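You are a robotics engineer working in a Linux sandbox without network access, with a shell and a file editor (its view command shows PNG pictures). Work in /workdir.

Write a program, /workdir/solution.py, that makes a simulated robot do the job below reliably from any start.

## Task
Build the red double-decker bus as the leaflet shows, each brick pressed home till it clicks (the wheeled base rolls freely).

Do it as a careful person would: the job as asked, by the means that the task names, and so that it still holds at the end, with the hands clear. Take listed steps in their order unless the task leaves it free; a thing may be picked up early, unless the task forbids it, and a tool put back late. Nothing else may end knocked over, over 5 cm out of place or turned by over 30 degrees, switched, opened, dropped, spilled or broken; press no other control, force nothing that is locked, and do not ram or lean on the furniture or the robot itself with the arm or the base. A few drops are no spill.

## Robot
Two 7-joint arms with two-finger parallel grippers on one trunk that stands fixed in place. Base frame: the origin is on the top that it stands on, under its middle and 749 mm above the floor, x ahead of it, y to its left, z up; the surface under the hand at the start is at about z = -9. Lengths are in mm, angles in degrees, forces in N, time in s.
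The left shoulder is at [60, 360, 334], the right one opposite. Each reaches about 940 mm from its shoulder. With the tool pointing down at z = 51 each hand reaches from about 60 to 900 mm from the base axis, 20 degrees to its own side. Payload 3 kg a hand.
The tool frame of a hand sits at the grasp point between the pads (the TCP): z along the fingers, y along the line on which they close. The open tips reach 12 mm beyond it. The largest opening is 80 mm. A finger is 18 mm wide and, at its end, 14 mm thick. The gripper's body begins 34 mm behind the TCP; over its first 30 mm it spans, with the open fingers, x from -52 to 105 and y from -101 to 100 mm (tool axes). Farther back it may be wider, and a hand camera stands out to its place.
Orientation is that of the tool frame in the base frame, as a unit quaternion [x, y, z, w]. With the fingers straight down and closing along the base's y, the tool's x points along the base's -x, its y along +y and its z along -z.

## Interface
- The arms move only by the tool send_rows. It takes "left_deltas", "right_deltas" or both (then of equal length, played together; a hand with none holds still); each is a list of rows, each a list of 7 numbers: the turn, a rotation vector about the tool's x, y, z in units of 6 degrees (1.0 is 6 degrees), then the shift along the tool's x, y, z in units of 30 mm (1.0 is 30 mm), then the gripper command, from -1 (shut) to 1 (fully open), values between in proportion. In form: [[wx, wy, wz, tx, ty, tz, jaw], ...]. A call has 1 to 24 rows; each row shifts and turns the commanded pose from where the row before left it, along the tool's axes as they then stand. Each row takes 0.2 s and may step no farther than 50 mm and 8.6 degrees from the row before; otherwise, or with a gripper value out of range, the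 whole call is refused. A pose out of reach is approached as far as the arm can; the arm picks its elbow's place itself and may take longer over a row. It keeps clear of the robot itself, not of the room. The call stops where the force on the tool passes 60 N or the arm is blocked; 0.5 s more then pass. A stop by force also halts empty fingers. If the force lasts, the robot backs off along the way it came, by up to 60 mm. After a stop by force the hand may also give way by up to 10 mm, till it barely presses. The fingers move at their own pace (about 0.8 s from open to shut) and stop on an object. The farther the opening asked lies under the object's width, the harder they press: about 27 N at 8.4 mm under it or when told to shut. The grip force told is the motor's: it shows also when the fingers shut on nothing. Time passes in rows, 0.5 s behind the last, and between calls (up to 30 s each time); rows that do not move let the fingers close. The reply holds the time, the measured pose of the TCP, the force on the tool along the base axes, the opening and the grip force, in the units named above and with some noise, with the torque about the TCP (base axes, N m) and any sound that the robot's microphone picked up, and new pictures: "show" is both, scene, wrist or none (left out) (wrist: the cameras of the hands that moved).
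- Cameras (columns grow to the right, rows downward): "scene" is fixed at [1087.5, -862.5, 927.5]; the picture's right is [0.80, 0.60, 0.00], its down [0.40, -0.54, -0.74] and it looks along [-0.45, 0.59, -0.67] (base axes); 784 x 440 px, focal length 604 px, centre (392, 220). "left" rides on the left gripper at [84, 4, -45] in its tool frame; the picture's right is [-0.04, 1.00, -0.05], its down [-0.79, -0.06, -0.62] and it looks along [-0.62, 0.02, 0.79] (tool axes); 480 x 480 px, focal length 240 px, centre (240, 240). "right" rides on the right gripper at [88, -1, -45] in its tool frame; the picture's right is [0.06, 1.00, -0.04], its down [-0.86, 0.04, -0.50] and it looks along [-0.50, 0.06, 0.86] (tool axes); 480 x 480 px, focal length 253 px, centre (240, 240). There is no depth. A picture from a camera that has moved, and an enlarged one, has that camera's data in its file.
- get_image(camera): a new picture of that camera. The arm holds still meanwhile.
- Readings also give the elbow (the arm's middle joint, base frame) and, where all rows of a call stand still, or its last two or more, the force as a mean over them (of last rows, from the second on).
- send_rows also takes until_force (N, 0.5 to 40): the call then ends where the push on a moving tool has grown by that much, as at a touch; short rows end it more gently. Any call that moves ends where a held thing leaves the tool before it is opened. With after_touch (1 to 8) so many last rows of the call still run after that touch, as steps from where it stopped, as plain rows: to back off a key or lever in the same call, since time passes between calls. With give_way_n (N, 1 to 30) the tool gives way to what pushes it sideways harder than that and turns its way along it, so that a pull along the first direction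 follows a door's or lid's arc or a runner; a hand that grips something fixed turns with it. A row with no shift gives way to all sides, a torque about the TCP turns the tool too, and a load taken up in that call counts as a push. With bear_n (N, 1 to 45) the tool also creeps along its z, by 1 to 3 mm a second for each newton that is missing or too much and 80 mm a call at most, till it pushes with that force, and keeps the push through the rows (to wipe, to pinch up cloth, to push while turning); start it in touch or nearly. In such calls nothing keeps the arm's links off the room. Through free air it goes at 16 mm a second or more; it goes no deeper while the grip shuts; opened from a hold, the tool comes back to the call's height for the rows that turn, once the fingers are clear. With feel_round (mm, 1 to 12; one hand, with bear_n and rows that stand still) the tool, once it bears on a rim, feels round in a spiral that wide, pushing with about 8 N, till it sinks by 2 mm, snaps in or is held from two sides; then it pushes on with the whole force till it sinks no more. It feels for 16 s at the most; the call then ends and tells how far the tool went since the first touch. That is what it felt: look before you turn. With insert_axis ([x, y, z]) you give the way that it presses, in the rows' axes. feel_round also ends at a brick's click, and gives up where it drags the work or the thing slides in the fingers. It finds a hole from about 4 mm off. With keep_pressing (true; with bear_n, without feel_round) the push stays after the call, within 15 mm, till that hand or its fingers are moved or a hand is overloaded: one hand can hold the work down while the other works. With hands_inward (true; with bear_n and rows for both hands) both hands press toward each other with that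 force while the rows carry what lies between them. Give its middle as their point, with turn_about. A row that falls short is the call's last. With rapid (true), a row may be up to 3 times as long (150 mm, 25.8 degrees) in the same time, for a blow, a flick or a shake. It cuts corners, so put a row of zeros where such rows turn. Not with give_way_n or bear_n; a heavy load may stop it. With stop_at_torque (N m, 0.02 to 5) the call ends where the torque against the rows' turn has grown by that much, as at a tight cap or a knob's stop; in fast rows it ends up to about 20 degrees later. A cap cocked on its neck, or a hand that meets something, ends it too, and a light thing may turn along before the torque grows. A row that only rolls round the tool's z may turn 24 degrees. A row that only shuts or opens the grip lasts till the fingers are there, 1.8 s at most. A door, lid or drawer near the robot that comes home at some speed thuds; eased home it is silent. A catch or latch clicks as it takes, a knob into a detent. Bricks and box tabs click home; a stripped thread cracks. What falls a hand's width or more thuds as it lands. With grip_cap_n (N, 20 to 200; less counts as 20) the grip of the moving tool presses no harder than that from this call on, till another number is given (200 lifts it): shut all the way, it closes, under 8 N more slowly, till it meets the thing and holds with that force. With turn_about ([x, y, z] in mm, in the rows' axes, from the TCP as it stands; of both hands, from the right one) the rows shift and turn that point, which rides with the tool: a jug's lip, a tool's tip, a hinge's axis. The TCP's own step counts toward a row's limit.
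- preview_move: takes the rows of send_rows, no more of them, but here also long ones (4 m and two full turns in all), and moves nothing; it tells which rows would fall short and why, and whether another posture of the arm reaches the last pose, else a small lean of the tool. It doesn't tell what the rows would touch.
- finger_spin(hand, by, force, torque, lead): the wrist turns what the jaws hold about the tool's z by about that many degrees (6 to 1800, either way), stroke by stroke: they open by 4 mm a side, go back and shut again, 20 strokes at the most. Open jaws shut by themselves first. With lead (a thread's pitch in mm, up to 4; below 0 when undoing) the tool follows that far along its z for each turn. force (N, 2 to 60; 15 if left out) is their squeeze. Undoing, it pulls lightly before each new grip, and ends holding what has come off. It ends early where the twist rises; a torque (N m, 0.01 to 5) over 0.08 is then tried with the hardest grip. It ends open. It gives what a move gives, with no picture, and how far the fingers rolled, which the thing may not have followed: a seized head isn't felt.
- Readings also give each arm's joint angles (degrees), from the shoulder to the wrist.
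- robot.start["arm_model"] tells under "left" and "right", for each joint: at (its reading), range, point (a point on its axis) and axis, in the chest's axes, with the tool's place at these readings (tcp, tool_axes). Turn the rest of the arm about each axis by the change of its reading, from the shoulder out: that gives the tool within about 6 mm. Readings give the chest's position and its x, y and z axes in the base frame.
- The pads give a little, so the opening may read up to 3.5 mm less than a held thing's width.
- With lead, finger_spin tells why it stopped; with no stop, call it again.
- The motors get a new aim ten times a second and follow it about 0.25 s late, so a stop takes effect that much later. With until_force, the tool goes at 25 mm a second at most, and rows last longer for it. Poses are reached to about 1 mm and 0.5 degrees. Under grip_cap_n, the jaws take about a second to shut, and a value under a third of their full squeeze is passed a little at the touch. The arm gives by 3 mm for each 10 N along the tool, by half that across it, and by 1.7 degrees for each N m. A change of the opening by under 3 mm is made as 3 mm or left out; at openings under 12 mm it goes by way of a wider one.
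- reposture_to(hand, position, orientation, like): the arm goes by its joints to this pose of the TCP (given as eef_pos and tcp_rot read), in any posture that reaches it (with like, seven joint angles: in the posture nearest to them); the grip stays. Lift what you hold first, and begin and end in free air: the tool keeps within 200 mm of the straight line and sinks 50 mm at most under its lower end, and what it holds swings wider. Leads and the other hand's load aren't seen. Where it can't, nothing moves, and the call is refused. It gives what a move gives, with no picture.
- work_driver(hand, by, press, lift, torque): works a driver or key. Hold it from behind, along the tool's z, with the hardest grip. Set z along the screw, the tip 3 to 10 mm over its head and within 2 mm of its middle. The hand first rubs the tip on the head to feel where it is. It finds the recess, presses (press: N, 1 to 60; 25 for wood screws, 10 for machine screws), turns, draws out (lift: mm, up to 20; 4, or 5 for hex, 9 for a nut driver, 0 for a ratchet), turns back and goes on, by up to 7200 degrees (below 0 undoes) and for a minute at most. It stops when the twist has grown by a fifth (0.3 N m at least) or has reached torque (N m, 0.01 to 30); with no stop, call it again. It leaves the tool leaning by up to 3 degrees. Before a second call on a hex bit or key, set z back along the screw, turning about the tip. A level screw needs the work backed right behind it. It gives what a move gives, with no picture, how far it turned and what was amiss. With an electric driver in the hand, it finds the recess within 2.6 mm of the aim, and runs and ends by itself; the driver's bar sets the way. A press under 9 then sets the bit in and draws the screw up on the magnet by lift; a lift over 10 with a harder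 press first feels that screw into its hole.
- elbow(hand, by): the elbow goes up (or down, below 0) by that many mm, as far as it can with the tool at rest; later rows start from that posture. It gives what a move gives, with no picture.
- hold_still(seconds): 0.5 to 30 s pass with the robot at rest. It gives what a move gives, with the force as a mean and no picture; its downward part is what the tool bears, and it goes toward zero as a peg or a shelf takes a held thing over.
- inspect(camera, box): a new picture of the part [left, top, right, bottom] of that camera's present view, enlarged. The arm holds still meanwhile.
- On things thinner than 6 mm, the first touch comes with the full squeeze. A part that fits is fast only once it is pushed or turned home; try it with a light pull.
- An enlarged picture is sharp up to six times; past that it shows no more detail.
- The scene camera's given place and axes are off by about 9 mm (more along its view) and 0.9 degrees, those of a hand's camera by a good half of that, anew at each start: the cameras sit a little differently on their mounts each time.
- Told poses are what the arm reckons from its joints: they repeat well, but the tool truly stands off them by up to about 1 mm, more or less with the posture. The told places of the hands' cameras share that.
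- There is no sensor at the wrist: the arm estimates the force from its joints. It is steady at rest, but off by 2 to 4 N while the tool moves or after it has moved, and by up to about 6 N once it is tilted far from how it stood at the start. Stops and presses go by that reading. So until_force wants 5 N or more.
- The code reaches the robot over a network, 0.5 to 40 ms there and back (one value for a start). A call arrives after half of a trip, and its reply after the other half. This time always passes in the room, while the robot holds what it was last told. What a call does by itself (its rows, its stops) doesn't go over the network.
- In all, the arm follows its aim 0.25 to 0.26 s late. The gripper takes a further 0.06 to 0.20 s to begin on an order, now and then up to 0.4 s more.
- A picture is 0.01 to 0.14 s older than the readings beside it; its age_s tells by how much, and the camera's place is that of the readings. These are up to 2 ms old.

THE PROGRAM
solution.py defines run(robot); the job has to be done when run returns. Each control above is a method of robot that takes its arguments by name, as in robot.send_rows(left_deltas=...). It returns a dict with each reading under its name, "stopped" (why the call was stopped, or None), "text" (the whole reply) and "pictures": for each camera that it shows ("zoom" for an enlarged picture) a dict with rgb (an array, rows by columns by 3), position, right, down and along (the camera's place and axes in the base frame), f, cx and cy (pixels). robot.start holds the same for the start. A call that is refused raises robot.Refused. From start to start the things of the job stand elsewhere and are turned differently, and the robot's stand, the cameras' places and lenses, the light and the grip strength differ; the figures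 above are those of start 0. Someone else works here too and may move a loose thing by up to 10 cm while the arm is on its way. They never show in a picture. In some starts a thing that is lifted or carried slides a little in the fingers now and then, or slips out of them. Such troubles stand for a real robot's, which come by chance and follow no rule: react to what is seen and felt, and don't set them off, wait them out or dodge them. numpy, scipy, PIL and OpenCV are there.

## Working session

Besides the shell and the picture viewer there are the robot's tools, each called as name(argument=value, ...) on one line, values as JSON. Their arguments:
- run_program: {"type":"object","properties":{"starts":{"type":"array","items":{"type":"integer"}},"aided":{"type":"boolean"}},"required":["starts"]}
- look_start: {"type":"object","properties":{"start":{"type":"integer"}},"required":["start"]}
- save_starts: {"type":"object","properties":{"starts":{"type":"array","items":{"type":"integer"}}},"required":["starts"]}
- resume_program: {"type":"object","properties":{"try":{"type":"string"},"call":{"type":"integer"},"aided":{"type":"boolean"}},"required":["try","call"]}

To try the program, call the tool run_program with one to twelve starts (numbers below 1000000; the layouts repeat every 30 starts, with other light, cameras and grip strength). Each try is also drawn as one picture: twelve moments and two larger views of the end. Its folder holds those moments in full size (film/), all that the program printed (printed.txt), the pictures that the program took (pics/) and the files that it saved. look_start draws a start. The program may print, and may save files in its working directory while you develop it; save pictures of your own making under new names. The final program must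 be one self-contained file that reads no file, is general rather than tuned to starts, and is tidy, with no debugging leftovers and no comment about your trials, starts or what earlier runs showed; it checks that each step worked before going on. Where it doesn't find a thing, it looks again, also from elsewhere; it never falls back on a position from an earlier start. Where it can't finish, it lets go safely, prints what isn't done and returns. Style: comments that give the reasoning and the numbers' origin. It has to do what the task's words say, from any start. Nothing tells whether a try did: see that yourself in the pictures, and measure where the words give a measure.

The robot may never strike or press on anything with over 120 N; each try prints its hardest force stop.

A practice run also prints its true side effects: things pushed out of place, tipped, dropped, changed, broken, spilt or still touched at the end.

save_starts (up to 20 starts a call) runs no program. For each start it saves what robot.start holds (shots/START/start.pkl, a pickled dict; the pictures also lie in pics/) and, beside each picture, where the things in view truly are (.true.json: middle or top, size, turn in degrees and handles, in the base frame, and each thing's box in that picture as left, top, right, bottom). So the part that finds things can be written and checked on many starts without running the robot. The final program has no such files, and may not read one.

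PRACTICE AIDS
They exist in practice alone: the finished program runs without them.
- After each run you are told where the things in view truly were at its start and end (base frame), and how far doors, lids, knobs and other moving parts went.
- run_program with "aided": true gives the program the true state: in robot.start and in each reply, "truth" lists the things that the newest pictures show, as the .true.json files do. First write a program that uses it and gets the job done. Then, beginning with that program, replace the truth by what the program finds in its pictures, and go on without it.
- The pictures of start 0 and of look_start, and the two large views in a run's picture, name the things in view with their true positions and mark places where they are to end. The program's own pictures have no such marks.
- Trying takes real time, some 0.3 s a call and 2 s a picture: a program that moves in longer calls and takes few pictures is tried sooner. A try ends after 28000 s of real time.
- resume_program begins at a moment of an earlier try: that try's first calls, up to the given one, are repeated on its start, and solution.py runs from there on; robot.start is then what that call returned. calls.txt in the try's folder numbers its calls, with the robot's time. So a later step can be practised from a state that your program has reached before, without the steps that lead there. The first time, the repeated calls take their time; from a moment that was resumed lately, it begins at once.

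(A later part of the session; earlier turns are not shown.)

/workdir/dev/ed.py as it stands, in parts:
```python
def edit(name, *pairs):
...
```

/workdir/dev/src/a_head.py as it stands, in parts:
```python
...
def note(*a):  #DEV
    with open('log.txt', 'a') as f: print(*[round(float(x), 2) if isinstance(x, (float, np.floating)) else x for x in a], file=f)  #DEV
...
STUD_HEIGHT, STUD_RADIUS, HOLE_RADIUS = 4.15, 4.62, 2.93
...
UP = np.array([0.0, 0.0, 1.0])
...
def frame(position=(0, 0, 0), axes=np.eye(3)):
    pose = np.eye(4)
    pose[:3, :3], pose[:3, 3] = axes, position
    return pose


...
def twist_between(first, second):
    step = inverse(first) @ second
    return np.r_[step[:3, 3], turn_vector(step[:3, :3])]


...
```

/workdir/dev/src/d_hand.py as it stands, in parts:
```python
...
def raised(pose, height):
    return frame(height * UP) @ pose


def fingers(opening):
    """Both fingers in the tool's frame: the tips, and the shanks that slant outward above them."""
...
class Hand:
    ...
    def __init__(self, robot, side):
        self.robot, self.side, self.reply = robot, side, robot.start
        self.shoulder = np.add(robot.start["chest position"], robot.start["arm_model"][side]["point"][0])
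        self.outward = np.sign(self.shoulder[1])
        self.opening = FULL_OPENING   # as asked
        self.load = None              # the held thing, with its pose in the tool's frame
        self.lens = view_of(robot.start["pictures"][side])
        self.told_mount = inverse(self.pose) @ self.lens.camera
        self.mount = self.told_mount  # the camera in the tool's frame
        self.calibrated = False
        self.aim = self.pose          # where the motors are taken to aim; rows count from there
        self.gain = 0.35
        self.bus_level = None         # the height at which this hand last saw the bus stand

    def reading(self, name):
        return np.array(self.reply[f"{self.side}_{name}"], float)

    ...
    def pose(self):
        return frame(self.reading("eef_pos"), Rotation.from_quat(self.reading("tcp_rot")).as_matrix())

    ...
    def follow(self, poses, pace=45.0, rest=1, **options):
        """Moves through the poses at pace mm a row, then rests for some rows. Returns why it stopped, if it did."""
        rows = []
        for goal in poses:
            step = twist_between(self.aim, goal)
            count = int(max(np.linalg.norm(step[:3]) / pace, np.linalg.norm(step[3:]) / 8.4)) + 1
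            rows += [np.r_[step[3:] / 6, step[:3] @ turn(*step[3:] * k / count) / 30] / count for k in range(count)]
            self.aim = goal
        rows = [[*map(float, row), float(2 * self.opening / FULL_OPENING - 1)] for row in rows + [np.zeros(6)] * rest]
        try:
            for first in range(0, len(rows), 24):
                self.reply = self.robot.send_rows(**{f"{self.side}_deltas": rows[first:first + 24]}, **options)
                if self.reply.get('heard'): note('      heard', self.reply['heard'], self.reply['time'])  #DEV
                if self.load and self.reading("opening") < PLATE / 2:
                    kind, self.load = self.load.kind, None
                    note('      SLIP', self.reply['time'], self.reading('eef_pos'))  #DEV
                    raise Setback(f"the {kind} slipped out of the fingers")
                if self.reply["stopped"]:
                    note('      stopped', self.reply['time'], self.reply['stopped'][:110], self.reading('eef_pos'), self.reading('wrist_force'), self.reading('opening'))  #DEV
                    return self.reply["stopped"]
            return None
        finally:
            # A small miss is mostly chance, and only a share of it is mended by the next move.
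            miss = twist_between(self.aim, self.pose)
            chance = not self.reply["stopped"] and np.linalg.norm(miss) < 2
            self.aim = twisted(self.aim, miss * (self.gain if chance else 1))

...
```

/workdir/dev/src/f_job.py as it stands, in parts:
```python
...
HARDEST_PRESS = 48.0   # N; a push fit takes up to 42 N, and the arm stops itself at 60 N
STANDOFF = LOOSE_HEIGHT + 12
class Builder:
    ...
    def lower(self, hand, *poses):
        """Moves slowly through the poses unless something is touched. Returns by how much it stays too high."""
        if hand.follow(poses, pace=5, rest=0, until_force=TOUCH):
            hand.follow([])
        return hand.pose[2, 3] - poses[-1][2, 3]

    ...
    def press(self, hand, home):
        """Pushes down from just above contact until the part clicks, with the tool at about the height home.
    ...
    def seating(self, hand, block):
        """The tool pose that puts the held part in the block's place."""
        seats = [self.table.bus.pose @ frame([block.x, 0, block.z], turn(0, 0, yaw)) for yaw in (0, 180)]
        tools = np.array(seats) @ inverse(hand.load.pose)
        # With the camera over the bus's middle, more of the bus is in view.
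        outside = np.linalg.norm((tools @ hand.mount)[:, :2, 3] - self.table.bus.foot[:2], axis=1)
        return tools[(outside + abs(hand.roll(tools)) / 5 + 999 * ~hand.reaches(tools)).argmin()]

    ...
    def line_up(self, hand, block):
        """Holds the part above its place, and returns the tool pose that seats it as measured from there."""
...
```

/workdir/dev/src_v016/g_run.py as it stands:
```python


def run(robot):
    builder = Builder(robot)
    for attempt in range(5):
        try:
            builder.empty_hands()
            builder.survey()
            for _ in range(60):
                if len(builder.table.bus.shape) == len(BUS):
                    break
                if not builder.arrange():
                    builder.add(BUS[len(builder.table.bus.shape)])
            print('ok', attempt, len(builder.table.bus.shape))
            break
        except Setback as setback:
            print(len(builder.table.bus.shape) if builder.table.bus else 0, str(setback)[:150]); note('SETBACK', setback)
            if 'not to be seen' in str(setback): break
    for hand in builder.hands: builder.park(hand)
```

```bash
cd /workdir/dev; sed -n 271,500p src/f_job.py; cat src/g_run.py; cat ed.py build.sh lg.sh
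```

```text
        """Lays the part flat at a place where it can be taken for building in spite of the obstacles."""
        note('MOVE', part.kind, part.foot, max(h.reply['time'] for h in self.hands))  #DEV
        hand = self.pick(part, plain=False)
        if hand:
            self.travel(hand, raised(hand.pose, STANDOFF))
            self.check_load(hand)
            part = self.put_down(hand, self.table.spot_for(hand, obstacles))
            if part:
                self.table.parts.append(part)
            else:
                self.survey()

    def move_bus(self, site):
        table = self.table
        note('MOVE BUS', table.bus.foot, site[:3, 3], heading(site[:, 0]))  #DEV
        hand = self.pick(table.bus, plain=False)
        if hand:
            table.carried = table.bus
            self.travel(hand, raised(hand.pose, STANDOFF))
            self.check_load(hand)
            sites = np.array([site, site @ frame(axes=turn(0, 0, 180))])
            tools = sites @ inverse(hand.load.pose)
            cost = abs(hand.roll(tools) - hand.roll(hand.pose[None])) + 360 * ~hand.reaches(tools)
            self.put_down(hand, sites[cost.argmin()])
            table.bus.pose, table.carried, self.site = sites[cost.argmin()], None, None
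            self.examine(hand, table.bus, heading(table.bus.pose[:, 1]))

    def arrange(self):
        """Moves one thing so that the bus stands well and leaves room to take each part. False if nothing needs it."""
        table, bus = self.table, self.table.bus
        if self.site is None and (tilt_of(bus.pose) > 3 or not table.suit_building(bus.pose[None], 0)[0] or not self.sited):
            self.site, self.sited = table.best_site(self.stuck()), True
            note('SITE', self.site[:3, 3], heading(self.site[:, 0]), 'from', bus.foot, heading(bus.pose[:, 0]))  #DEV
            if np.allclose(self.site, bus.pose):
                self.site = None
        spare = 4.0 * (len(bus.shape) == 1)
        finished = [box.grown([2 * spare, 0, 0]) for box in Thing(BUS, bus.pose if self.site is None else self.site).boxes()]
        awkward = [part for part in table.parts
                   if not table.takes(part, True, self.hands, table.boxes(part, bus) + [box.grown(spare) for box in finished])
                   or clearance(frame()[None], part.boxes(), finished)[0] < spare + 3]
        for part in sorted(awkward, key=lambda part: -part.summit()[2] * (table.bed_of(part) is None)):
            if table.takes(part, False, self.hands):
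                self.move_part(part, table.boxes(part) + finished)
                return True
        if self.site is not None and table.takes(bus, False, self.hands) \
                and clearance(frame()[None], finished, table.boxes(bus))[0] > 0:
            self.move_bus(self.site)
            return True
        if not awkward and self.site is None:
            return False
        # What has to move is hemmed in: clear away its nearest neighbour, or else the bus.
        hemmed = (awkward + [bus])[0]
        gaps = {part: clearance(frame()[None], part.boxes(), hemmed.boxes())[0] for part in table.parts if part is not hemmed}
        for part in sorted(gaps, key=gaps.get):
            if gaps[part] < 24 and table.takes(part, False, self.hands):
                self.move_part(part, table.boxes(part) + finished + [hemmed.hull().grown(15)])
                return True
        if self.site is None and self.stuck():
            self.sited = False
            return True
        raise Setback(f"there is no room to take the {hemmed.kind}")

    def stuck(self):
        """The parts that can't be taken in any way until the bus is moved."""
        table = self.table
        return [part for part in table.parts if inset(table.bus.hull(), part.foot) > -110
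                and not table.takes(part, False, self.hands)
                and table.takes(part, False, self.hands, table.boxes(part, table.bus))]

    # ------------------------------------------------------------ building
    def press(self, hand, home):
        """Pushes down from just above contact until the part clicks, with the tool at about the height home.

        Returns whether it clicked, and leaves the hand at rest where it got to.

        The arm gives by about 0.4 mm for each newton, and as it gives, the tool also swerves
        away from the shoulder by a third of that. Each step allows for this and mends what
        is left, yielding 0.15 mm for each newton of sideways force so as not to fight the studs."""
        start, unloaded = hand.pose[:3, 3], hand.reading("wrist_force")
        inward = unit((hand.shoulder - start) * [1, 1, 0])
        lead, clicked, force = np.zeros(3), False, np.zeros(3)
        while not clicked and force[2] < HARDEST_PRESS and hand.pose[2, 3] > home - 3:
            before = hand.pose
            step = 0.8 * (start - before[:3, 3] + 0.15 * force) * [1, 1, 0] + 2.4 * (0.3 * inward * (force[2] > 3) - UP)
            why = hand.follow([frame(step) @ before], rest=0)
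            lead += step - (hand.pose - before)[:3, 3]
            force = hand.reading("wrist_force") - unloaded
            clicked = "click" in str(hand.reply.get("heard")) and hand.pose[2, 3] < home + 2
            note('     press', (hand.pose[:3, 3] - start), 'F', force, 'lead', lead, hand.reading('wrist_torque'))  #DEV
            if why:
                return clicked
        hand.follow([frame(-lead) @ hand.pose], pace=5)
        return clicked or "click" in str(hand.reply.get("heard"))

    def seating(self, hand, block):
        """The tool pose that puts the held part in the block's place."""
        seats = [self.table.bus.pose @ frame([block.x, 0, block.z], turn(0, 0, yaw)) for yaw in (0, 180)]
        tools = np.array(seats) @ inverse(hand.load.pose)
        # With the camera over the bus's middle, more of the bus is in view.
        outside = np.linalg.norm((tools @ hand.mount)[:, :2, 3] - self.table.bus.foot[:2], axis=1)
        return tools[(outside + abs(hand.roll(tools)) / 5 + 999 * ~hand.reaches(tools)).argmin()]

    def sight_bus(self, hand):
        """Measures the bus from where the part hangs over it. False if it has moved since it was last seen."""
        bus = self.table.bus
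        pose, low, high = bus.body()
        view = hand.look(Box(pose, np.r_[low[:2], high[2] - 2 * LOOSE_HEIGHT], high).grown(3))
        view.blockers += [hand.load.at(view.camera @ inverse(hand.mount) @ hand.load.pose).hull().grown(0.5)]
        level, doubt = (bus.foot[2], 2) if hand.bus_level is None else (hand.bus_level, 0.6)
        found = match(view, bus.at(levelled(bus.pose, level)), [1, 1, 0.5, 0, 0, 0.5], [9, 9, doubt, 0.2, 0.2, 0.5], 200)
        change = twist_between(bus.pose @ crown_of(bus.shape), found.pose @ crown_of(bus.shape))
        note('   bus mark', found.mark, change, 'sd', np.sqrt(np.diag(found.covariance)), hand.reading('joint angles').round())  #DEV
        if not found.good or abs(change[:3]).max() > 4:
            return False
        bus.pose, hand.bus_level = found.pose, found.pose[2, 3]
        return True

    def line_up(self, hand, block):
        """Holds the part above its place, and returns the tool pose that seats it as measured from there."""
        bus = self.table.bus
        for _ in range(4):
            self.travel(hand, raised(self.seating(hand, block), STANDOFF))
            self.check_load(hand)
            if not self.sight_bus(hand):
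                self.examine(hand, bus, heading(bus.pose[:, 1]))
                continue
            goal = self.seating(hand, block)
            if np.linalg.norm(twist_between(hand.pose, raised(goal, STANDOFF))) < 8:
                return goal
        raise Setback(f"the {block.kind} can't be lined up with the bus")

    def fit(self, hand, block):
        """Sets the held part on its studs and presses it. Returns whether it clicked; the fingers are still shut."""
        bus = self.table.bus
        # The studs take a part that is up to 1 mm off. After two misses, feel round for them.
        for x, y in ((0, 0), (0, 0), (0.8, 0), (-0.8, 0), (0, 0.8), (0, -0.8)):
            goal = frame(bus.pose[:3, :2] @ [x, y]) @ self.line_up(hand, block)
            # Parts lie only 0.4 mm apart, so it comes down beside its neighbour and closes up just above the studs.
            aside = frame(2.5 * bus.pose[:3, 0] * (bus.shape[-1].z == block.z))
            if self.lower(hand, aside @ raised(goal, STANDOFF - 5), aside @ raised(goal, STUD_HEIGHT + 5)) > 1.5:
                continue
            # The arm lands 0.5 mm off at random. Once the part is in line, it sinks 1.2 mm over the studs' bevels.
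            for _ in range(5):
                hand.follow([raised(goal, STUD_HEIGHT + 3.5)])
                hand.follow([raised(goal, STUD_HEIGHT - 2.2)], pace=3)
                note('     tap', twist_between(goal, hand.pose), hand.reading('wrist_force'))  #DEV
                if hand.pose[2, 3] < goal[2, 3] + STUD_HEIGHT - 0.7:
                    break
            clicked = self.press(hand, goal[2, 3])
            note('   pressed', x, y, 'click', clicked, twist_between(goal, hand.pose), hand.reading('wrist_force'))  #DEV
            if clicked or hand.pose[2, 3] < goal[2, 3] + 2:
                return clicked
        raise Setback(f"the {block.kind} won't go onto its studs")

    def add(self, block):
        """Builds one part into the bus."""
        table, bus = self.table, self.table.bus
        part = min((part for part in table.parts if part.kind == block.kind),
                   key=lambda part: -inset(bus.hull(), part.foot))
        note('ADD', len(bus.shape), part.kind, part.foot, max(h.reply['time'] for h in self.hands), 'cpu', time.process_time())  #DEV
        hand = self.pick(part, plain=True)
        if hand:
            clicked = self.fit(hand, block)
            self.let_go(hand)
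            self.secure(hand, block, clicked)

    def secure(self, hand, block, clicked):
        """Checks by eye that the part in the block's place is home, and presses it again if it isn't."""
        bus = self.table.bus
        bus.shape += (block,)
        try:
            for attempt in range(3):
                off = self.off_seat(hand)
                note('   CHECK', clicked, off)  #DEV
                if off is None or np.linalg.norm(off[:2]) > 4:
                    break
                # A part that is flush after two full presses is home even if its click went unheard.
                if off[2] < 2 and (clicked or attempt == 2):
                    clicked = True
                    break
                clicked |= self.press_with_fingertips(hand, off[2])
        finally:
            if not clicked:
                bus.shape = bus.shape[:-1]
        if not clicked:
            raise Setback(f"the {block.kind} didn't click home")

    def off_seat(self, hand):
        """By what twist the newest part is off its place, as seen from the side; None if it isn't there."""
        bus = self.table.bus
        *older, block = bus.shape
        view, seat = self.examine(hand, bus, heading(bus.pose[:, 1])), frame([block.x, 0, block.z])
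        part = Thing((Block(block.kind),), bus.pose @ seat)
        found = match(view, part, [1, 1, 2, 2, 2, 1], [9] * 6, 300)
        view.blockers.append(part.at(found.pose).hull())
        rest = match(view, Thing(tuple(older), bus.pose), [1, 1, 1, 0, 0, 0.5], [9, 9, 3, 1, 1, 3], 200)
        note('   marks', found.mark, rest.mark)  #DEV
        if found.good:
            return twist_between((rest.pose if rest.good else bus.pose) @ seat, found.pose)
        return None

    def press_with_fingertips(self, hand, proud):
        """Presses on the newest part from above, for when it slides in the grip before it clicks."""
        bus, block = self.table.bus, self.table.bus.shape[-1]
        homes = np.array([levelled(bus.pose, bus.foot[2]) @ pointing_down([block.x, 0, block.top + STUD_HEIGHT + TIP], yaw)
                          for yaw in (0, 180)])
        home = homes[abs(hand.roll(homes)).argmin()]
        hand.set_opening(0)
        self.travel(hand, raised(home, 15))
        self.lower(hand, raised(home, max(proud, 0) + 2.5))
        return self.press(hand, home[2, 3])

    def empty_hands(self):
        """Puts down whatever is still held, and opens the fingers."""
        table = self.table
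        for hand in self.hands:
            if hand.load:
                self.put_down(hand, table.bus.pose if table.carried else table.spot_for(hand, table.boxes()))
            elif hand.opening == 0:
                self.let_go(hand)
        table.carried = None


def run(robot):
    builder, setbacks = Builder(robot), Counter()
    # After any setback all is found afresh; eight of them without a new part end the attempt.
    while builder.built < len(BUS) and setbacks[builder.built] < 8:
        try:
            builder.empty_hands()
            builder.survey()
            moves = 0
            while builder.built < len(BUS):
                if not builder.arrange():
                    builder.add(BUS[builder.built])
                elif (moves := moves + 1) > 2 * len(BUS):
                    raise Setback("the parts can't be laid out so that each can be taken")
        except (Setback, robot.Refused) as trouble:
            setbacks[builder.built] += 1
            print(f"Setback: {trouble}")
            note('SETBACK', builder.built, trouble)  #DEV
            if 'not to be seen:' in str(trouble): break  #DEV
    for step in (builder.empty_hands, *(partial(builder.park, hand) for hand in builder.hands)):
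        try:
            step()
        except (Setback, robot.Refused) as trouble:
            print(f"Setback: {trouble}")
    if builder.built < len(BUS):
        print("Not done. Still to be built in:", ", ".join(str(block.kind) for block in BUS[builder.built:]))
    else:
        print("The bus is built.")
def edit(name, *pairs):
    p=f'/workdir/dev/src/{name}.py';s=open(p).read()
    for a,b in zip(pairs[::2],pairs[1::2]):
        if isinstance(a,tuple):
            assert s.count(a[0])==1,(a[0],s.count(a[0]));i=s.index(a[0]);j=s.index(a[1],i+1) if a[1] else len(s);s=s[:i]+b+s[j:]
        else:
            assert s.count(a)==1,(a,s.count(a));s=s.replace(a,b)
    open(p,'w').write(s)
#!/bin/bash
cd /workdir
if [ "$1" = final ]; then cat dev/src/*.py | grep -v '#DEV$' > solution.py; else cat dev/src/*.py > solution.py; fi
python -c "import ast;ast.parse(open('solution.py').read())"; python -m pyflakes solution.py 2>/dev/null; wc -l solution.py
#!/bin/bash
grep -vE '^    (red|blue|black|white|yellow) |^   cal ' "$1/log.txt" | cut -c1-${2:-210}
```

```bash
cd /workdir/dev; grep -n "def press" -A90 src_v016/f_job.py | head -130; ls ../runs | tail -30
```

```text
305:    def press(self, hand, home):
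306-        """Pushes down from just above contact until the part clicks, with the tool at about the height home.
307-
308-        Returns whether it clicked, and leaves the hand at rest where it got to.
309-
310-        The arm gives by about 0.4 mm for each newton, and as it gives, the tool also swerves
311-        away from the shoulder by a third of that. Each step allows for this and mends what
312-        is left, yielding 0.15 mm for each newton of sideways force so as not to fight the studs."""
313-        start, unloaded = hand.pose[:3, 3], hand.reading("wrist_force")
314-        inward = unit((hand.shoulder - start) * [1, 1, 0])
315-        lead, clicked, force = np.zeros(3), False, np.zeros(3)
316-        while not clicked and force[2] < HARDEST_PRESS and hand.pose[2, 3] > home - 3:
317-            before = hand.pose
318-            step = 0.8 * (start - before[:3, 3] + 0.15 * force) * [1, 1, 0] + 2.4 * (0.3 * inward * (force[2] > 3) - UP)
319-            why = hand.follow([frame(step) @ before], rest=0)
320-            lead += step - (hand.pose - before)[:3, 3]
321-            force = hand.reading("wrist_force") - unloaded
322-            clicked = "click" in str(hand.reply.get("heard")) and hand.pose[2, 3] < home + 2
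323-            note('     press', (hand.pose[:3, 3] - start), 'F', force, 'lead', lead, hand.reading('wrist_torque'))  #DEV
324-            if why:
325-                return clicked
326-        hand.follow([frame(-lead) @ hand.pose], pace=5)
327-        return clicked or "click" in str(hand.reply.get("heard"))
328-
329-    def seating(self, hand, block):
330-        """The tool pose that puts the held part in the block's place."""
331-        seats = [self.table.bus.pose @ frame([block.x, 0, block.z], turn(0, 0, yaw)) for yaw in (0, 180)]
332-        tools = np.array(seats) @ inverse(hand.load.pose)
333-        # With the camera over the bus's middle, more of the bus is in view.
334-        outside = np.linalg.norm((tools @ hand.mount)[:, :2, 3] - self.table.bus.foot[:2], axis=1)
335-        return tools[(outside + abs(hand.roll(tools)) / 5 + 999 * ~hand.reaches(tools)).argmin()]
336-
337-    def sight_bus(self, hand):
338-        """Measures the bus from where the part hangs over it. False if it has moved since it was last seen."""
339-        bus = self.table.bus
340-        pose, low, high = bus.boxes()[0]
341-        view = hand.look(Box(pose, np.r_[low[:2], high[2] - 2 * LOOSE_HEIGHT], high).grown(3))
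342-        view.blockers += [hand.load.at(view.camera @ inverse(hand.mount) @ hand.load.pose).hull().grown(0.5)]
343-        found = match(view, bus.at(levelled(bus.pose, bus.foot[2])), [1, 1, 0.5, 0, 0, 0.5], [9, 9, 1, 0.2, 0.2, 0.5], 200)
344-        change = twist_between(bus.pose @ crown_of(bus.shape), found.pose @ crown_of(bus.shape))
345-        note('   bus mark', found.mark, change, 'sd', np.sqrt(np.diag(found.covariance)))  #DEV
346-        if found.good:
347-            bus.pose = found.pose
348-        return found.good and abs(change[:3]).max() < 3
349-
350-    def fit(self, hand, block):
351-        """Sets the held part on its studs and presses it. Returns whether it clicked; the fingers are still shut."""
352-        bus = self.table.bus
353-        for attempt in range(7):
354-            self.travel(hand, raised(self.seating(hand, block), STANDOFF))
355-            self.check_load(hand)
356-            if not self.sight_bus(hand):
357-                self.examine(hand, bus, heading(bus.pose[:, 1]))
358-                continue
359-            goal = self.seating(hand, block)
360-            if np.linalg.norm(twist_between(hand.pose, raised(goal, STANDOFF))) > 8:
361-                continue
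362-            # The studs take a part that is up to 1 mm off. After repeated misses, feel round for them.
363-            goal[:2, 3] += RANDOM.uniform(-1, 1, 2) * (attempt > 1)
364-            # Parts lie only 0.4 mm apart, so it comes down beside its neighbour and closes up just above the studs.
365-            aside = frame(2.5 * bus.pose[:3, 0] * (bus.shape[-1].z == block.z))
366-            if self.lower(hand, aside @ raised(goal, STANDOFF - 5), aside @ raised(goal, STUD_HEIGHT + 6.5)) > 1.5:
367-                continue
368-            for _ in range(4):
369-                hand.follow([raised(goal, STUD_HEIGHT + 4.5), raised(goal, STUD_HEIGHT + 1.5)])
370-                note('     stage', twist_between(goal, hand.pose))  #DEV
371-                if np.linalg.norm((hand.pose - goal)[:2, 3]) < 0.6:
372-                    break
373-            clicked = self.press(hand, goal[2, 3])
374-            note('   pressed', attempt, 'click', clicked, twist_between(goal, hand.pose), hand.reading('wrist_force'))  #DEV
375-            if clicked or hand.pose[2, 3] < goal[2, 3] + 2:
376-                return clicked
377-        raise Setback(f"the {block.kind} won't go onto its studs")
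378-
379-    def add(self, block):
380-        """Builds one part into the bus."""
381-        table, bus = self.table, self.table.bus
382-        part = min((part for part in table.parts if part.kind == block.kind),
383-                   key=lambda part: -inset(bus.hull(), part.foot))
384-        note('ADD', len(bus.shape), part.kind, part.foot, max(h.reply['time'] for h in self.hands), 'cpu', time.process_time())  #DEV
385-        hand = self.pick(part, plain=True)
386-        if hand is None:
387-            return
388-        clicked = self.fit(hand, block)
389-        self.let_go(hand)
390-        bus.shape += (block,)
391-        for attempt in range(3):
392-            off = self.off_seat(hand)
393-            note('   CHECK', clicked, off)  #DEV
394-            if off is None or np.linalg.norm(off[:2]) > 2.5:
395-                break
--
418:    def press_with_fingertips(self, hand, proud):
419-        """Presses on the newest part from above, for when it slides in the grip before it clicks."""
420-        bus, block = self.table.bus, self.table.bus.shape[-1]
421-        homes = np.array([levelled(bus.pose, bus.foot[2]) @ pointing_down([block.x, 0, block.top + STUD_HEIGHT + TIP], yaw)
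422-                          for yaw in (0, 180)])
423-        home = homes[abs(hand.roll(homes)).argmin()]
424-        hand.set_opening(0)
425-        self.travel(hand, raised(home, 15))
426-        self.lower(hand, raised(home, max(proud, 0) + 2.5))
427-        return self.press(hand, home[2, 3])
428-
429-    def empty_hands(self):
430-        """Puts down whatever is still held, and opens the fingers."""
431-        table = self.table
432-        for hand in self.hands:
433-            if hand.load and hand.reading("opening") > PLATE:
434-                self.put_down(hand, table.spot_for(hand, hand.reading("opening") + 2 * FINGER_PLAY, table.boxes(), 0))
435-            elif hand.opening == 0:
436-                self.let_go(hand)
437-        table.carried = None
011_start29
011_start8
012_start0
013_start1
013_start2
013_start29
014_start1
014_start29
015_start1
015_start29
016_start0
016_start11
016_start13
016_start2
016_start3
016_start5
017_start11
018_start0
018_start13
019_start12
019_start14
019_start15
019_start17
019_start18
019_start3
019_start4
019_start6
019_start7
019_start9
020_start6
```

```bash
cd /workdir/dev; ./lg.sh ../runs/019_start6 170 | grep -n -E "ADD|pressed|SETBACK|CHECK|stopped" | head -80
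```

```text
5:SETBACK 1 the blue 2x4 brick isn't clearly to be seen where it was
29:      stopped 204.3 stopped in row 8 (left hand): the force on the tool changed by as much as was asked; the commanded pose now lies on the row's line, as far along as th
33:ADD 1 red 2x4 brick [596.27 154.81   5.04] 210.9 cpu 70.47
49:   pressed 0 0 click True [-0.15  0.45  0.19 -0.16 -0.11  0.06] [-1.7  2.1  3.2]
53:   CHECK True [-0.01  0.46  0.4   0.34  0.   -0.06]
54:ADD 2 red 2x4 brick [686.45 193.15   5.43] 248.7 cpu 71.72
68:   pressed 0 0 click True [-0.18  0.27 -0.28 -0.13  0.25  0.12] [-1.4  1.2  5.2]
72:   CHECK True [ 0.45 -0.23 -0.11 -0.48 -0.47 -0.14]
73:ADD 3 yellow 2x2 brick [574.41  21.68   5.21] 279.8 cpu 72.88
84:   pressed 0 0 click True [ 0.57 -0.63  0.01 -0.03  0.22  0.08] [-1.5  2.2  5.1]
88:   CHECK True [-0.26  0.1   0.13 -0.02  0.63 -0.36]
89:ADD 4 black 2x2 brick [510.42 -30.86   5.41] 308.4 cpu 74.14
106:   pressed 0 0 click True [ 0.25 -0.04 -0.32  0.02 -0.01 -0.14] [0.5 0.6 3.3]
110:   CHECK True [-0.57  0.72 -0.62  0.32  0.28  0.13]
111:ADD 5 blue 2x4 brick [640.49 272.76   5.25] 346.8 cpu 75.7
125:   pressed 0 0 click True [-1.17 -0.23 -0.01 -0.1  -0.19 -0.13] [-0.7  1.4  1.1]
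128:   CHECK True [ 0.    0.54  0.83  0.14  0.21 -0.14]
129:ADD 6 blue 2x4 brick [425.26 -88.28   5.53] 379.2 cpu 77.3
153:   pressed 0 0 click True [-0.19  0.06 -0.48  0.53 -0.34 -0.28] [0.4 1.8 4.2]
156:   CHECK True [ 0.36 -0.29 -0.21 -0.37 -0.25 -0.03]
157:ADD 7 white 2x3 plate [ 512.62 -101.91    5.36] 427.3 cpu 78.6
179:   pressed 0 0 click False [-1.52 -0.3  -4.64  0.25 -0.39 -0.03] [-2.6  1.5  6.1]
198:   pressed 0 0 click False [-1.49 -0.03 -4.57  0.36 -0.41  0.1 ] [-3.1 -0.9  7.3]
217:   pressed 0.8 0 click False [-1.1  -0.17 -4.58  0.04  0.04 -0.34] [ 0.  -0.5  6.4]
239:   pressed -0.8 0 click True [ 0.11 -0.11 -1.03 -0.17 -0.43 -0.02] [-2.2 -0.2  3.3]
243:   CHECK True [-0.1  -0.05  0.29  0.17  0.07  0.12]
244:ADD 8 white 2x4 plate [ 518.49 -246.82    5.49] 537.6 cpu 80.96
248:      stopped 548.4 stopped in row 10 (right hand): the force on the tool changed by as much as was asked; the commanded pose now lies on the row's line, as far along as 
264:   pressed 0 0 click True [ 0.56 -0.14 -0.6   0.2  -0.28 -0.36] [-0.1 -0.8  3.3]
268:   CHECK True [ 0.13  0.16 -0.27  0.24 -0.1  -0.  ]
269:ADD 9 white 2x3 plate [ 679.76 -299.78    5.39] 578.9 cpu 82.7
293:   pressed 0 0 click False [-0.54 -0.46 -4.17  0.17 -0.12 -0.16] [ 0.4 -2.   3.7]
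303:   pressed 0 0 click True [-0.23 -0.04 -0.26 -0.14 -0.18 -0.09] [ 1.5  1.7 10.2]
307:   CHECK True [ 0.49 -0.73 -0.7  -0.46 -0.59  0.08]
308:ADD 10 red 2x4 brick [689.44  19.34   5.48] 638.0 cpu 84.91
321:   pressed 0 0 click True [-0.43  0.64  0.31 -0.05 -0.07 -0.17] [-1.6  0.6  5.6]
325:   CHECK True [-0.23 -0.49 -0.35 -0.73  0.5  -0.09]
326:ADD 11 red 2x4 brick [ 616.48 -175.37    5.  ] 677.8 cpu 86.99
347:   pressed 0 0 click True [-0.69 -0.39 -0.77 -0.07 -0.07 -0.12] [-0.9  0.6  2.9]
350:   CHECK True [ 0.13 -0.48 -0.54 -0.32 -0.06 -0.04]
351:ADD 12 black 2x2 brick [ 418.3  -244.05    5.44] 719.8 cpu 89.22
365:   pressed 0 0 click True [-0.19 -0.22 -0.22  0.27 -0.14 -0.2 ] [ 0.8 -0.3  1.5]
368:   CHECK True [ 0.17 -0.39 -0.3  -0.25 -0.56  0.47]
369:ADD 13 blue 2x4 brick [ 545.64 -168.36    5.08] 748.9 cpu 91.25
391:   pressed 0 0 click False [-1.18  0.39 -4.47  0.16 -0.52  0.39] [-0.8 -0.1  7.1]
411:   pressed 0 0 click False [-2.02 -0.65 -4.76 -0.05 -0.38 -0.1 ] [0.1 0.  5.2]
429:   pressed 0.8 0 click True [ 0.06  0.   -0.91  0.12 -0.03  0.1 ] [-2.  -1.1  4.5]
433:   CHECK True [ 0.17 -0.56  0.71 -0.2  -0.14 -0.19]
434:ADD 14 red 2x2 brick [ 465.03 -156.26    5.29] 835.1 cpu 93.72
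447:   pressed 0 0 click True [ 0.75  0.24 -0.29  0.02 -0.04 -0.04] [1.2 0.  2.4]
450:   CHECK True [-0.26  0.56  0.49  0.41  0.79 -0.19]
451:ADD 15 blue 2x4 brick [ 363.3  -299.13    5.23] 863.0 cpu 95.51
471:   pressed 0 0 click True [ 0.86 -0.3  -0.9   0.45 -0.02  0.05] [ 1.4 -0.6  3.1]
474:   CHECK True [ 0.27 -0.15 -0.17 -0.04 -0.39  0.21]
475:ADD 16 red 2x5 plate [584.24 360.39   5.54] 902.1 cpu 97.47
478:      stopped 917.0 stopped in row 9 (left hand): the force on the tool changed by as much as was asked; the commanded pose now lies on the row's line, as far along as th
492:   pressed 0 0 click True [-0.16  0.42 -0.13 -0.38 -0.36  0.11] [-2.7  0.6  5.5]
495:   CHECK True [-0.15  0.03  0.11 -0.07  0.43 -0.16]
496:ADD 17 red 2x5 plate [660.02 -82.76   5.18] 939.9 cpu 99.41
500:      stopped 954.9 stopped in row 9 (right hand): the force on the tool changed by as much as was asked; the commanded pose now lies on the row's line, as far along as t
521:   pressed 0 0 click True [-0.41 -0.45 -0.38  0.32 -0.23 -0.09] [-0.1 -0.9  4.3]
524:   CHECK True [ 0.24 -0.31 -0.44 -0.38 -0.18  0.09]
```

```bash
cd /workdir/dev; ./lg.sh ../runs/019_start6 150 | sed -n '157,199p;369,392p'; cat exp/land.py | head -50
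```

```text
ADD 7 white 2x3 plate [ 512.62 -101.91    5.36] 427.3 cpu 78.6
   examine right white 2x3 plate mark 0.93 change [ 0.16 -1.21  0.12  0.11  0.06 -0.1 ] z 0.12 tilt 0.12
   hover right yaw 0 lean 0.0 open 40.6 cost -6.5 mark 0.97 [-0.15 -0.39 -0.01  0.12  0.03 -0.  ]
   shut short -1.39 z 12.51 err [-0.33 -0.14 -1.19] 30.6 65.1 [0.2 0.1 2.2] 437.1
   load mark 0.73 [-0.5  -0.34  0.48 -0.   -0.05  0.23] sd [0.15 0.03 0.07 0.12 0.08 0.11]
   bus mark 0.78 [ 0.21 -0.16 -0.12  0.29  0.07 -0.13] sd [0.16 0.2  0.23 0.14 0.12 0.17] [ 34.  29.  16. 112. -12.  40. -27.]
     tap [-0.35  0.17 -3.84 -0.31 -0.12 -0.03] [ 0.2 -0.5  4.6]
     tap [-1.49 -0.1  -4.04  0.09 -0.22 -0.03] [-0.7 -0.3  4.2]
     tap [-0.63 -0.51 -3.94 -0.05  0.11 -0.03] [-1.1 -0.9  4.8]
     tap [-0.77 -0.79 -4.74 -0.05  0.11 -0.03] [ 0.1 -0.8  5.3]
     tap [-0.31 -0.34 -4.74  0.1  -0.06 -0.03] [ 0.  -0.7  4.9]
     press [ 0.4  1.2 -0.1] F [-2.1  0.1  5.7] lead [-0.4 -1.2 -2.3] [-0.18  0.25  0.03]
     press [ 0.3  0.4 -0.1] F [0.1 0.  8.4] lead [-1.34 -1.89 -4.7 ] [-0.17  0.24  0.06]
     press [ 0.3 -0.5  0. ] F [ 0.4 -0.1 14.3] lead [-2.04 -1.86 -7.2 ] [-0.22  0.38  0.04]
     press [ 0.3 -0.1  0. ] F [ 1.5 -0.2 17.7] lead [-2.71 -2.41 -9.6 ] [-0.31  0.37  0.11]
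     press [ 0.3 -0.1  0. ] F [ 1.7 -0.2 21. ] lead [ -3.24  -2.9  -12.  ] [-0.28  0.35  0.07]
     press [0.3 0.  0. ] F [ 1.7  0.  26.4] lead [ -3.74  -3.49 -14.4 ] [-0.36  0.39  0.07]
     press [ 0.2 -0.3  0. ] F [ 0.9  0.  30.4] lead [ -4.15  -3.73 -16.8 ] [-0.3   0.58  0.16]
     press [0.4 0.5 0.1] F [ 1.1  0.5 35.2] lead [ -4.87  -4.84 -19.3 ] [-0.3   0.63  0.12]
     press [ 0.2 -0.1 -0.1] F [ 1.2  0.3 39.1] lead [ -5.33  -5.12 -21.5 ] [0.24 0.56 0.25]
     press [ 0.1 -0.1 -0.2] F [ 0.6  1.1 42.8] lead [ -5.72  -5.55 -23.8 ] [-0.19  0.38  0.15]
     press [ 0.1  0.  -0.3] F [ 0.2  1.6 48.3] lead [ -6.2   -5.98 -26.1 ] [-0.21  0.36  0.11]
   pressed 0 0 click False [-1.52 -0.3  -4.64  0.25 -0.39 -0.03] [-2.6  1.5  6.1]
   load mark 0.75 [ 0.01  0.02  0.27  0.75  1.11 -0.05] sd [0.17 0.03 0.07 0.12 0.08 0.11]
   bus mark 0.78 [-2.19  0.55 -0.02  0.03  0.03 -0.01] sd [0.15 0.19 0.22 0.14 0.12 0.17] [ 34.  29.  16. 112. -12.  40. -26.]
     tap [-1.26 -0.56 -4.77  0.55  0.07  0.1 ] [-1.  -1.2  6.6]
     tap [-0.89 -0.1  -4.38 -0.09  0.27  0.18] [-1.9 -0.4  6.3]
     tap [-0.37  0.14 -4.8  -0.11 -0.06 -0.3 ] [-1.3 -0.3  6.3]
     tap [-0.39 -0.16 -4.39  0.15  0.17  0.18] [-1.7 -0.1  5.7]
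     tap [-0.39 -0.06 -4.79  0.22 -0.08  0.1 ] [-0.2  0.1  3.6]
     press [-0.1  0.3  0.1] F [-0.4 -0.2  5.3] lead [ 0.1 -0.3 -2.5] [-0.19  0.09  0.01]
     press [-0.1  0.3  0.1] F [-0.4  0.   9.5] lead [-0.34 -1.11 -4.9 ] [-0.26  0.13  0.03]
     press [-0.2 -0.1  0.1] F [-0.1  0.1 13.1] lead [-0.68 -1.49 -7.3 ] [-0.32  0.16  0.09]
     press [-0.1  0.8  0.1] F [-1.2 -0.1 19. ] lead [-1.1  -2.84 -9.7 ] [-0.38  0.19  0.03]
     press [-0.1 -0.7 -0.1] F [-1.5 -0.2 22.8] lead [ -1.64  -2.54 -11.9 ] [-0.41  0.17  0.05]
     press [-0.1  0.1 -0.2] F [-1.6 -0.6 28.3] lead [ -2.21  -3.35 -14.2 ] [-0.38  0.26  0.07]
     press [-0.1 -0.3 -0.2] F [-0.3 -0.8 31.8] lead [ -2.79  -3.64 -16.6 ] [-0.42  0.23  0.12]
     press [-0.1  0.3 -0.2] F [-1.5 -0.6 37. ] lead [ -3.22  -4.64 -19.  ] [-0.45  0.26  0.02]
     press [ 0.   0.4 -0.2] F [-1.1 -0.6 41.1] lead [ -3.89  -5.6  -21.4 ] [-0.44  0.26  0.05]
     press [-0.2 -1.  -0.4] F [ 0.5 -1.  44.5] lead [ -4.3   -5.14 -23.6 ] [-0.37  0.29  0.09]
     press [-0.1  0.1 -0.1] F [ 0.1 -1.3 50.1] lead [ -4.65  -6.1  -26.3 ] [-0.28  0.16 -0.01]
   pressed 0 0 click False [-1.49 -0.03 -4.57  0.36 -0.41  0.1 ] [-3.1 -0.9  7.3]
   load mark 0.73 [-0.11  0.09  0.28  0.74  1.07 -0.07] sd [0.17 0.03 0.07 0.11 0.07 0.11]
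ADD 13 blue 2x4 brick [ 545.64 -168.36    5.08] 748.9 cpu 91.25
   examine right blue 2x4 brick mark 0.88 change [-0.05 -1.74  0.21  0.33 -0.    0.09] z 0.21 tilt 0.33
   hover right yaw 0 lean 0.0 open 40.6 cost -7.25 mark 0.91 [ 0.29 -0.11  0.15  0.28 -0.04  0.05]
   shut short -0.19 z 18.61 err [ 0.24  0.29 -0.39] 30.6 65.0 [ 0.1 -1.   1. ] 759.0
   load mark 0.82 [-0.59 -0.24  0.37  0.32  0.06  0.39] sd [0.13 0.03 0.05 0.1  0.06 0.08]
   bus mark 0.85 [ 0.47  0.13  0.35  0.2   0.01 -0.04] sd [0.15 0.21 0.27 0.12 0.12 0.18] [ 49.  23.   0. 114.  -0.  42. -36.]
     tap [-0.14 -0.23 -3.77 -0.06 -0.1   0.06] [-0.7 -1.2  3.3]
     tap [-0.93 -0.04 -3.77 -0.21  0.07 -0.26] [ 1.  -0.6  2. ]
     tap [-0.66 -0.37 -3.97 -0.13  0.15 -0.19] [0.4 0.4 1.4]
     tap [-0.57 -0.48 -4.47 -0.06 -0.1  -0.1 ] [-1.   1.4  4.8]
     tap [-0.03 -0.14 -4.57 -0.05  0.06  0.38] [0.5 1.2 3.2]
     press [0.1 1.  0.1] F [ 0.1 -0.2  5.9] lead [-0.1 -1.  -2.5] [-0.19  0.21 -0.03]
     press [0.  0.7 0.1] F [-0.7  0.5  9.2] lead [-0.54 -2.07 -4.9 ] [-0.31  0.25 -0.07]
     press [ 0.  -0.3 -0.1] F [ 0.8 -0.5 15. ] lead [-1.1  -2.11 -7.1 ] [-0.27  0.17  0.05]
     press [ 0.   0.  -0.1] F [-0.2  0.3 18.8] lead [-1.48 -2.77 -9.5 ] [-0.43 -0.01  0.06]
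     press [ 0.  -0.3 -0.1] F [-0.5 -0.6 22.1] lead [ -1.98  -2.98 -11.9 ] [0.22 0.4  0.22]
     press [-0.1 -0.6 -0.1] F [ 1.1  0.  27. ] lead [ -2.41  -3.05 -14.3 ] [-0.51  0.4   0.05]
     press [-0.2  0.7 -0.3] F [-1.4 -0.1 29.4] lead [ -2.57  -4.41 -16.5 ] [-0.59  0.31  0.12]
     press [-0.3 -0.3 -0.1] F [-0.6 -0.2 35.9] lead [ -2.95  -4.53 -19.1 ] [-0.74  0.29 -0.03]
     press [-0.2  0.2 -0.2] F [-3.4 -0.5 40.3] lead [ -3.36  -5.35 -21.4 ] [-0.03  0.29  0.15]
     press [-0.3 -0.7 -0.2] F [-2.  -1.  43.3] lead [ -3.98  -5.21 -23.8 ] [0.14 0.25 0.17]
     press [-0.2  0.4 -0.4] F [-1.9 -1.1 48.5] lead [ -4.55  -6.42 -26.  ] [-0.62  0.35 -0.14]
   pressed 0 0 click False [-1.18  0.39 -4.47  0.16 -0.52  0.39] [-0.8 -0.1  7.1]
   load mark 0.82 [-0.18  0.05  0.27  0.18  1.08 -0.12] sd [0.13 0.03 0.05 0.1  0.05 0.08]

def run(robot):
    b = Builder(robot)
    rng = np.random.default_rng(1)
    for h in b.hands: b.park(h)
    res = {k: [] for k in (1, .5, .25, 0)}
    for h in b.hands[::-1]:
        for k in range(48):
            while True:
                p = pointing_down([rng.uniform(430, 650), rng.uniform(-200, 200), rng.uniform(90, 130)], rng.uniform(-180, 180))
                if h.reaches(p[None], 30)[0] and p[0,3] > 480: break
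            h.gain = list(res)[k // 12]
            h.follow(b.table.route(h, raised(p, 35)))
            if k % 2: h.straighten()
            a = rng.uniform(0, 7); side = np.array([np.cos(a), np.sin(a), 0]); rad = np.cross(side, UP)
            aside = frame(2.5 * side)
            b.lower(h, aside @ raised(p, 30), aside @ raised(p, 5))
            e = []
            for n in range(2):
                h.follow([raised(p, 3), p] if n == 0 else [raised(p, -2.4)], rest=1 - n)
                d = (h.pose - raised(p, -2.4 * n))[:3, 3]; e.append([d @ side, d @ rad, d[2], *twist_between(p, h.pose)[3:]])
            res[h.gain].append(e)
        b.park(h)
    for v, e in res.items():
        e = np.array(e)
        note(v, 'mean', e.mean(0)[:, :3].ravel(), 'rms', np.sqrt((e ** 2).mean(0)).ravel())
```

```bash
cd /workdir/dev; cat > /tmp/e1.py <<'EOF'
from ed import edit
edit('d_hand', "        self.gain = 0.35\n", "", "miss * (self.gain if chance else 1)", "miss * (0.4 if chance else 1)")
edit('f_job',
 ("        lead, clicked, force = np.zeros(3), False, np.zeros(3)", "    def seating("),
'''        lead, force, clicked, deep_steps = np.zeros(3), np.zeros(3), False, 0
        # Where the tool gets deep without a click, the part is sliding in the fingers.
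        while not clicked and force[2] < HARDEST_PRESS and deep_steps < 2:
            before = hand.pose
            step = 0.8 * (start - before[:3, 3] + 0.15 * force) * [1, 1, 0] + 2.4 * (0.3 * inward * (force[2] > 3) - UP)
            why = hand.follow([frame(step) @ hand.aim], rest=0)
            lead += step - (hand.pose - before)[:3, 3]
            force = hand.reading("wrist_force") - unloaded
            clicked = "click" in str(hand.reply.get("heard")) and hand.pose[2, 3] < home + 2.5
            deep_steps += hand.pose[2, 3] < home + 1.5
            note('     press', (hand.pose[:3, 3] - start), 'h', hand.pose[2, 3] - home, 'F', force, 'lead', lead, hand.reading('wrist_torque'))  #DEV
            if why:
                return clicked
        hand.follow([frame(-lead) @ hand.aim], pace=5)
        return clicked or "click" in str(hand.reply.get("heard"))

''',
 ("            # The arm lands 0.5 mm off at random.", "            clicked = self.press(hand, goal[2, 3])"),
'''            # A touch would set the bus rolling, so a poor landing is repeated while still in the air.
            for _ in range(3):
                hand.follow([raised(goal, STUD_HEIGHT + 4.5), raised(goal, STUD_HEIGHT + 1.7)])
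                note('     stage', twist_between(goal, hand.pose))  #DEV
                if np.linalg.norm((hand.pose - goal)[:2, 3]) < 0.6:
                    break
''',
 '''            goal = frame(bus.pose[:3, :2] @ [x, y]) @ self.line_up(hand, block)
            # Parts lie only 0.4 mm apart, so it comes down beside its neighbour and closes up just above the studs.
            aside = frame(2.5 * bus.pose[:3, 0] * (bus.shape[-1].z == block.z))
            if self.lower(hand, aside @ raised(goal, STANDOFF - 5), aside @ raised(goal, STUD_HEIGHT + 5)) > 1.5:''',
 '''            goal = self.line_up(hand, block)
            # Parts lie only 0.4 mm apart, so it comes down beside its neighbour and closes up just above the studs.
            away = bus.pose[:3, 0] * (bus.shape[-1].z == block.z)
            goal, aside = frame(bus.pose[:3, :2] @ [x, y] + 0.25 * away) @ goal, frame(2.2 * away)
            if self.lower(hand, aside @ raised(goal, STANDOFF - 5), aside @ raised(goal, STUD_HEIGHT + 6.5)) > 1.5:''')
EOF
PYTHONPATH=. python /tmp/e1.py; ./build.sh
```

```text
1648 solution.py
```

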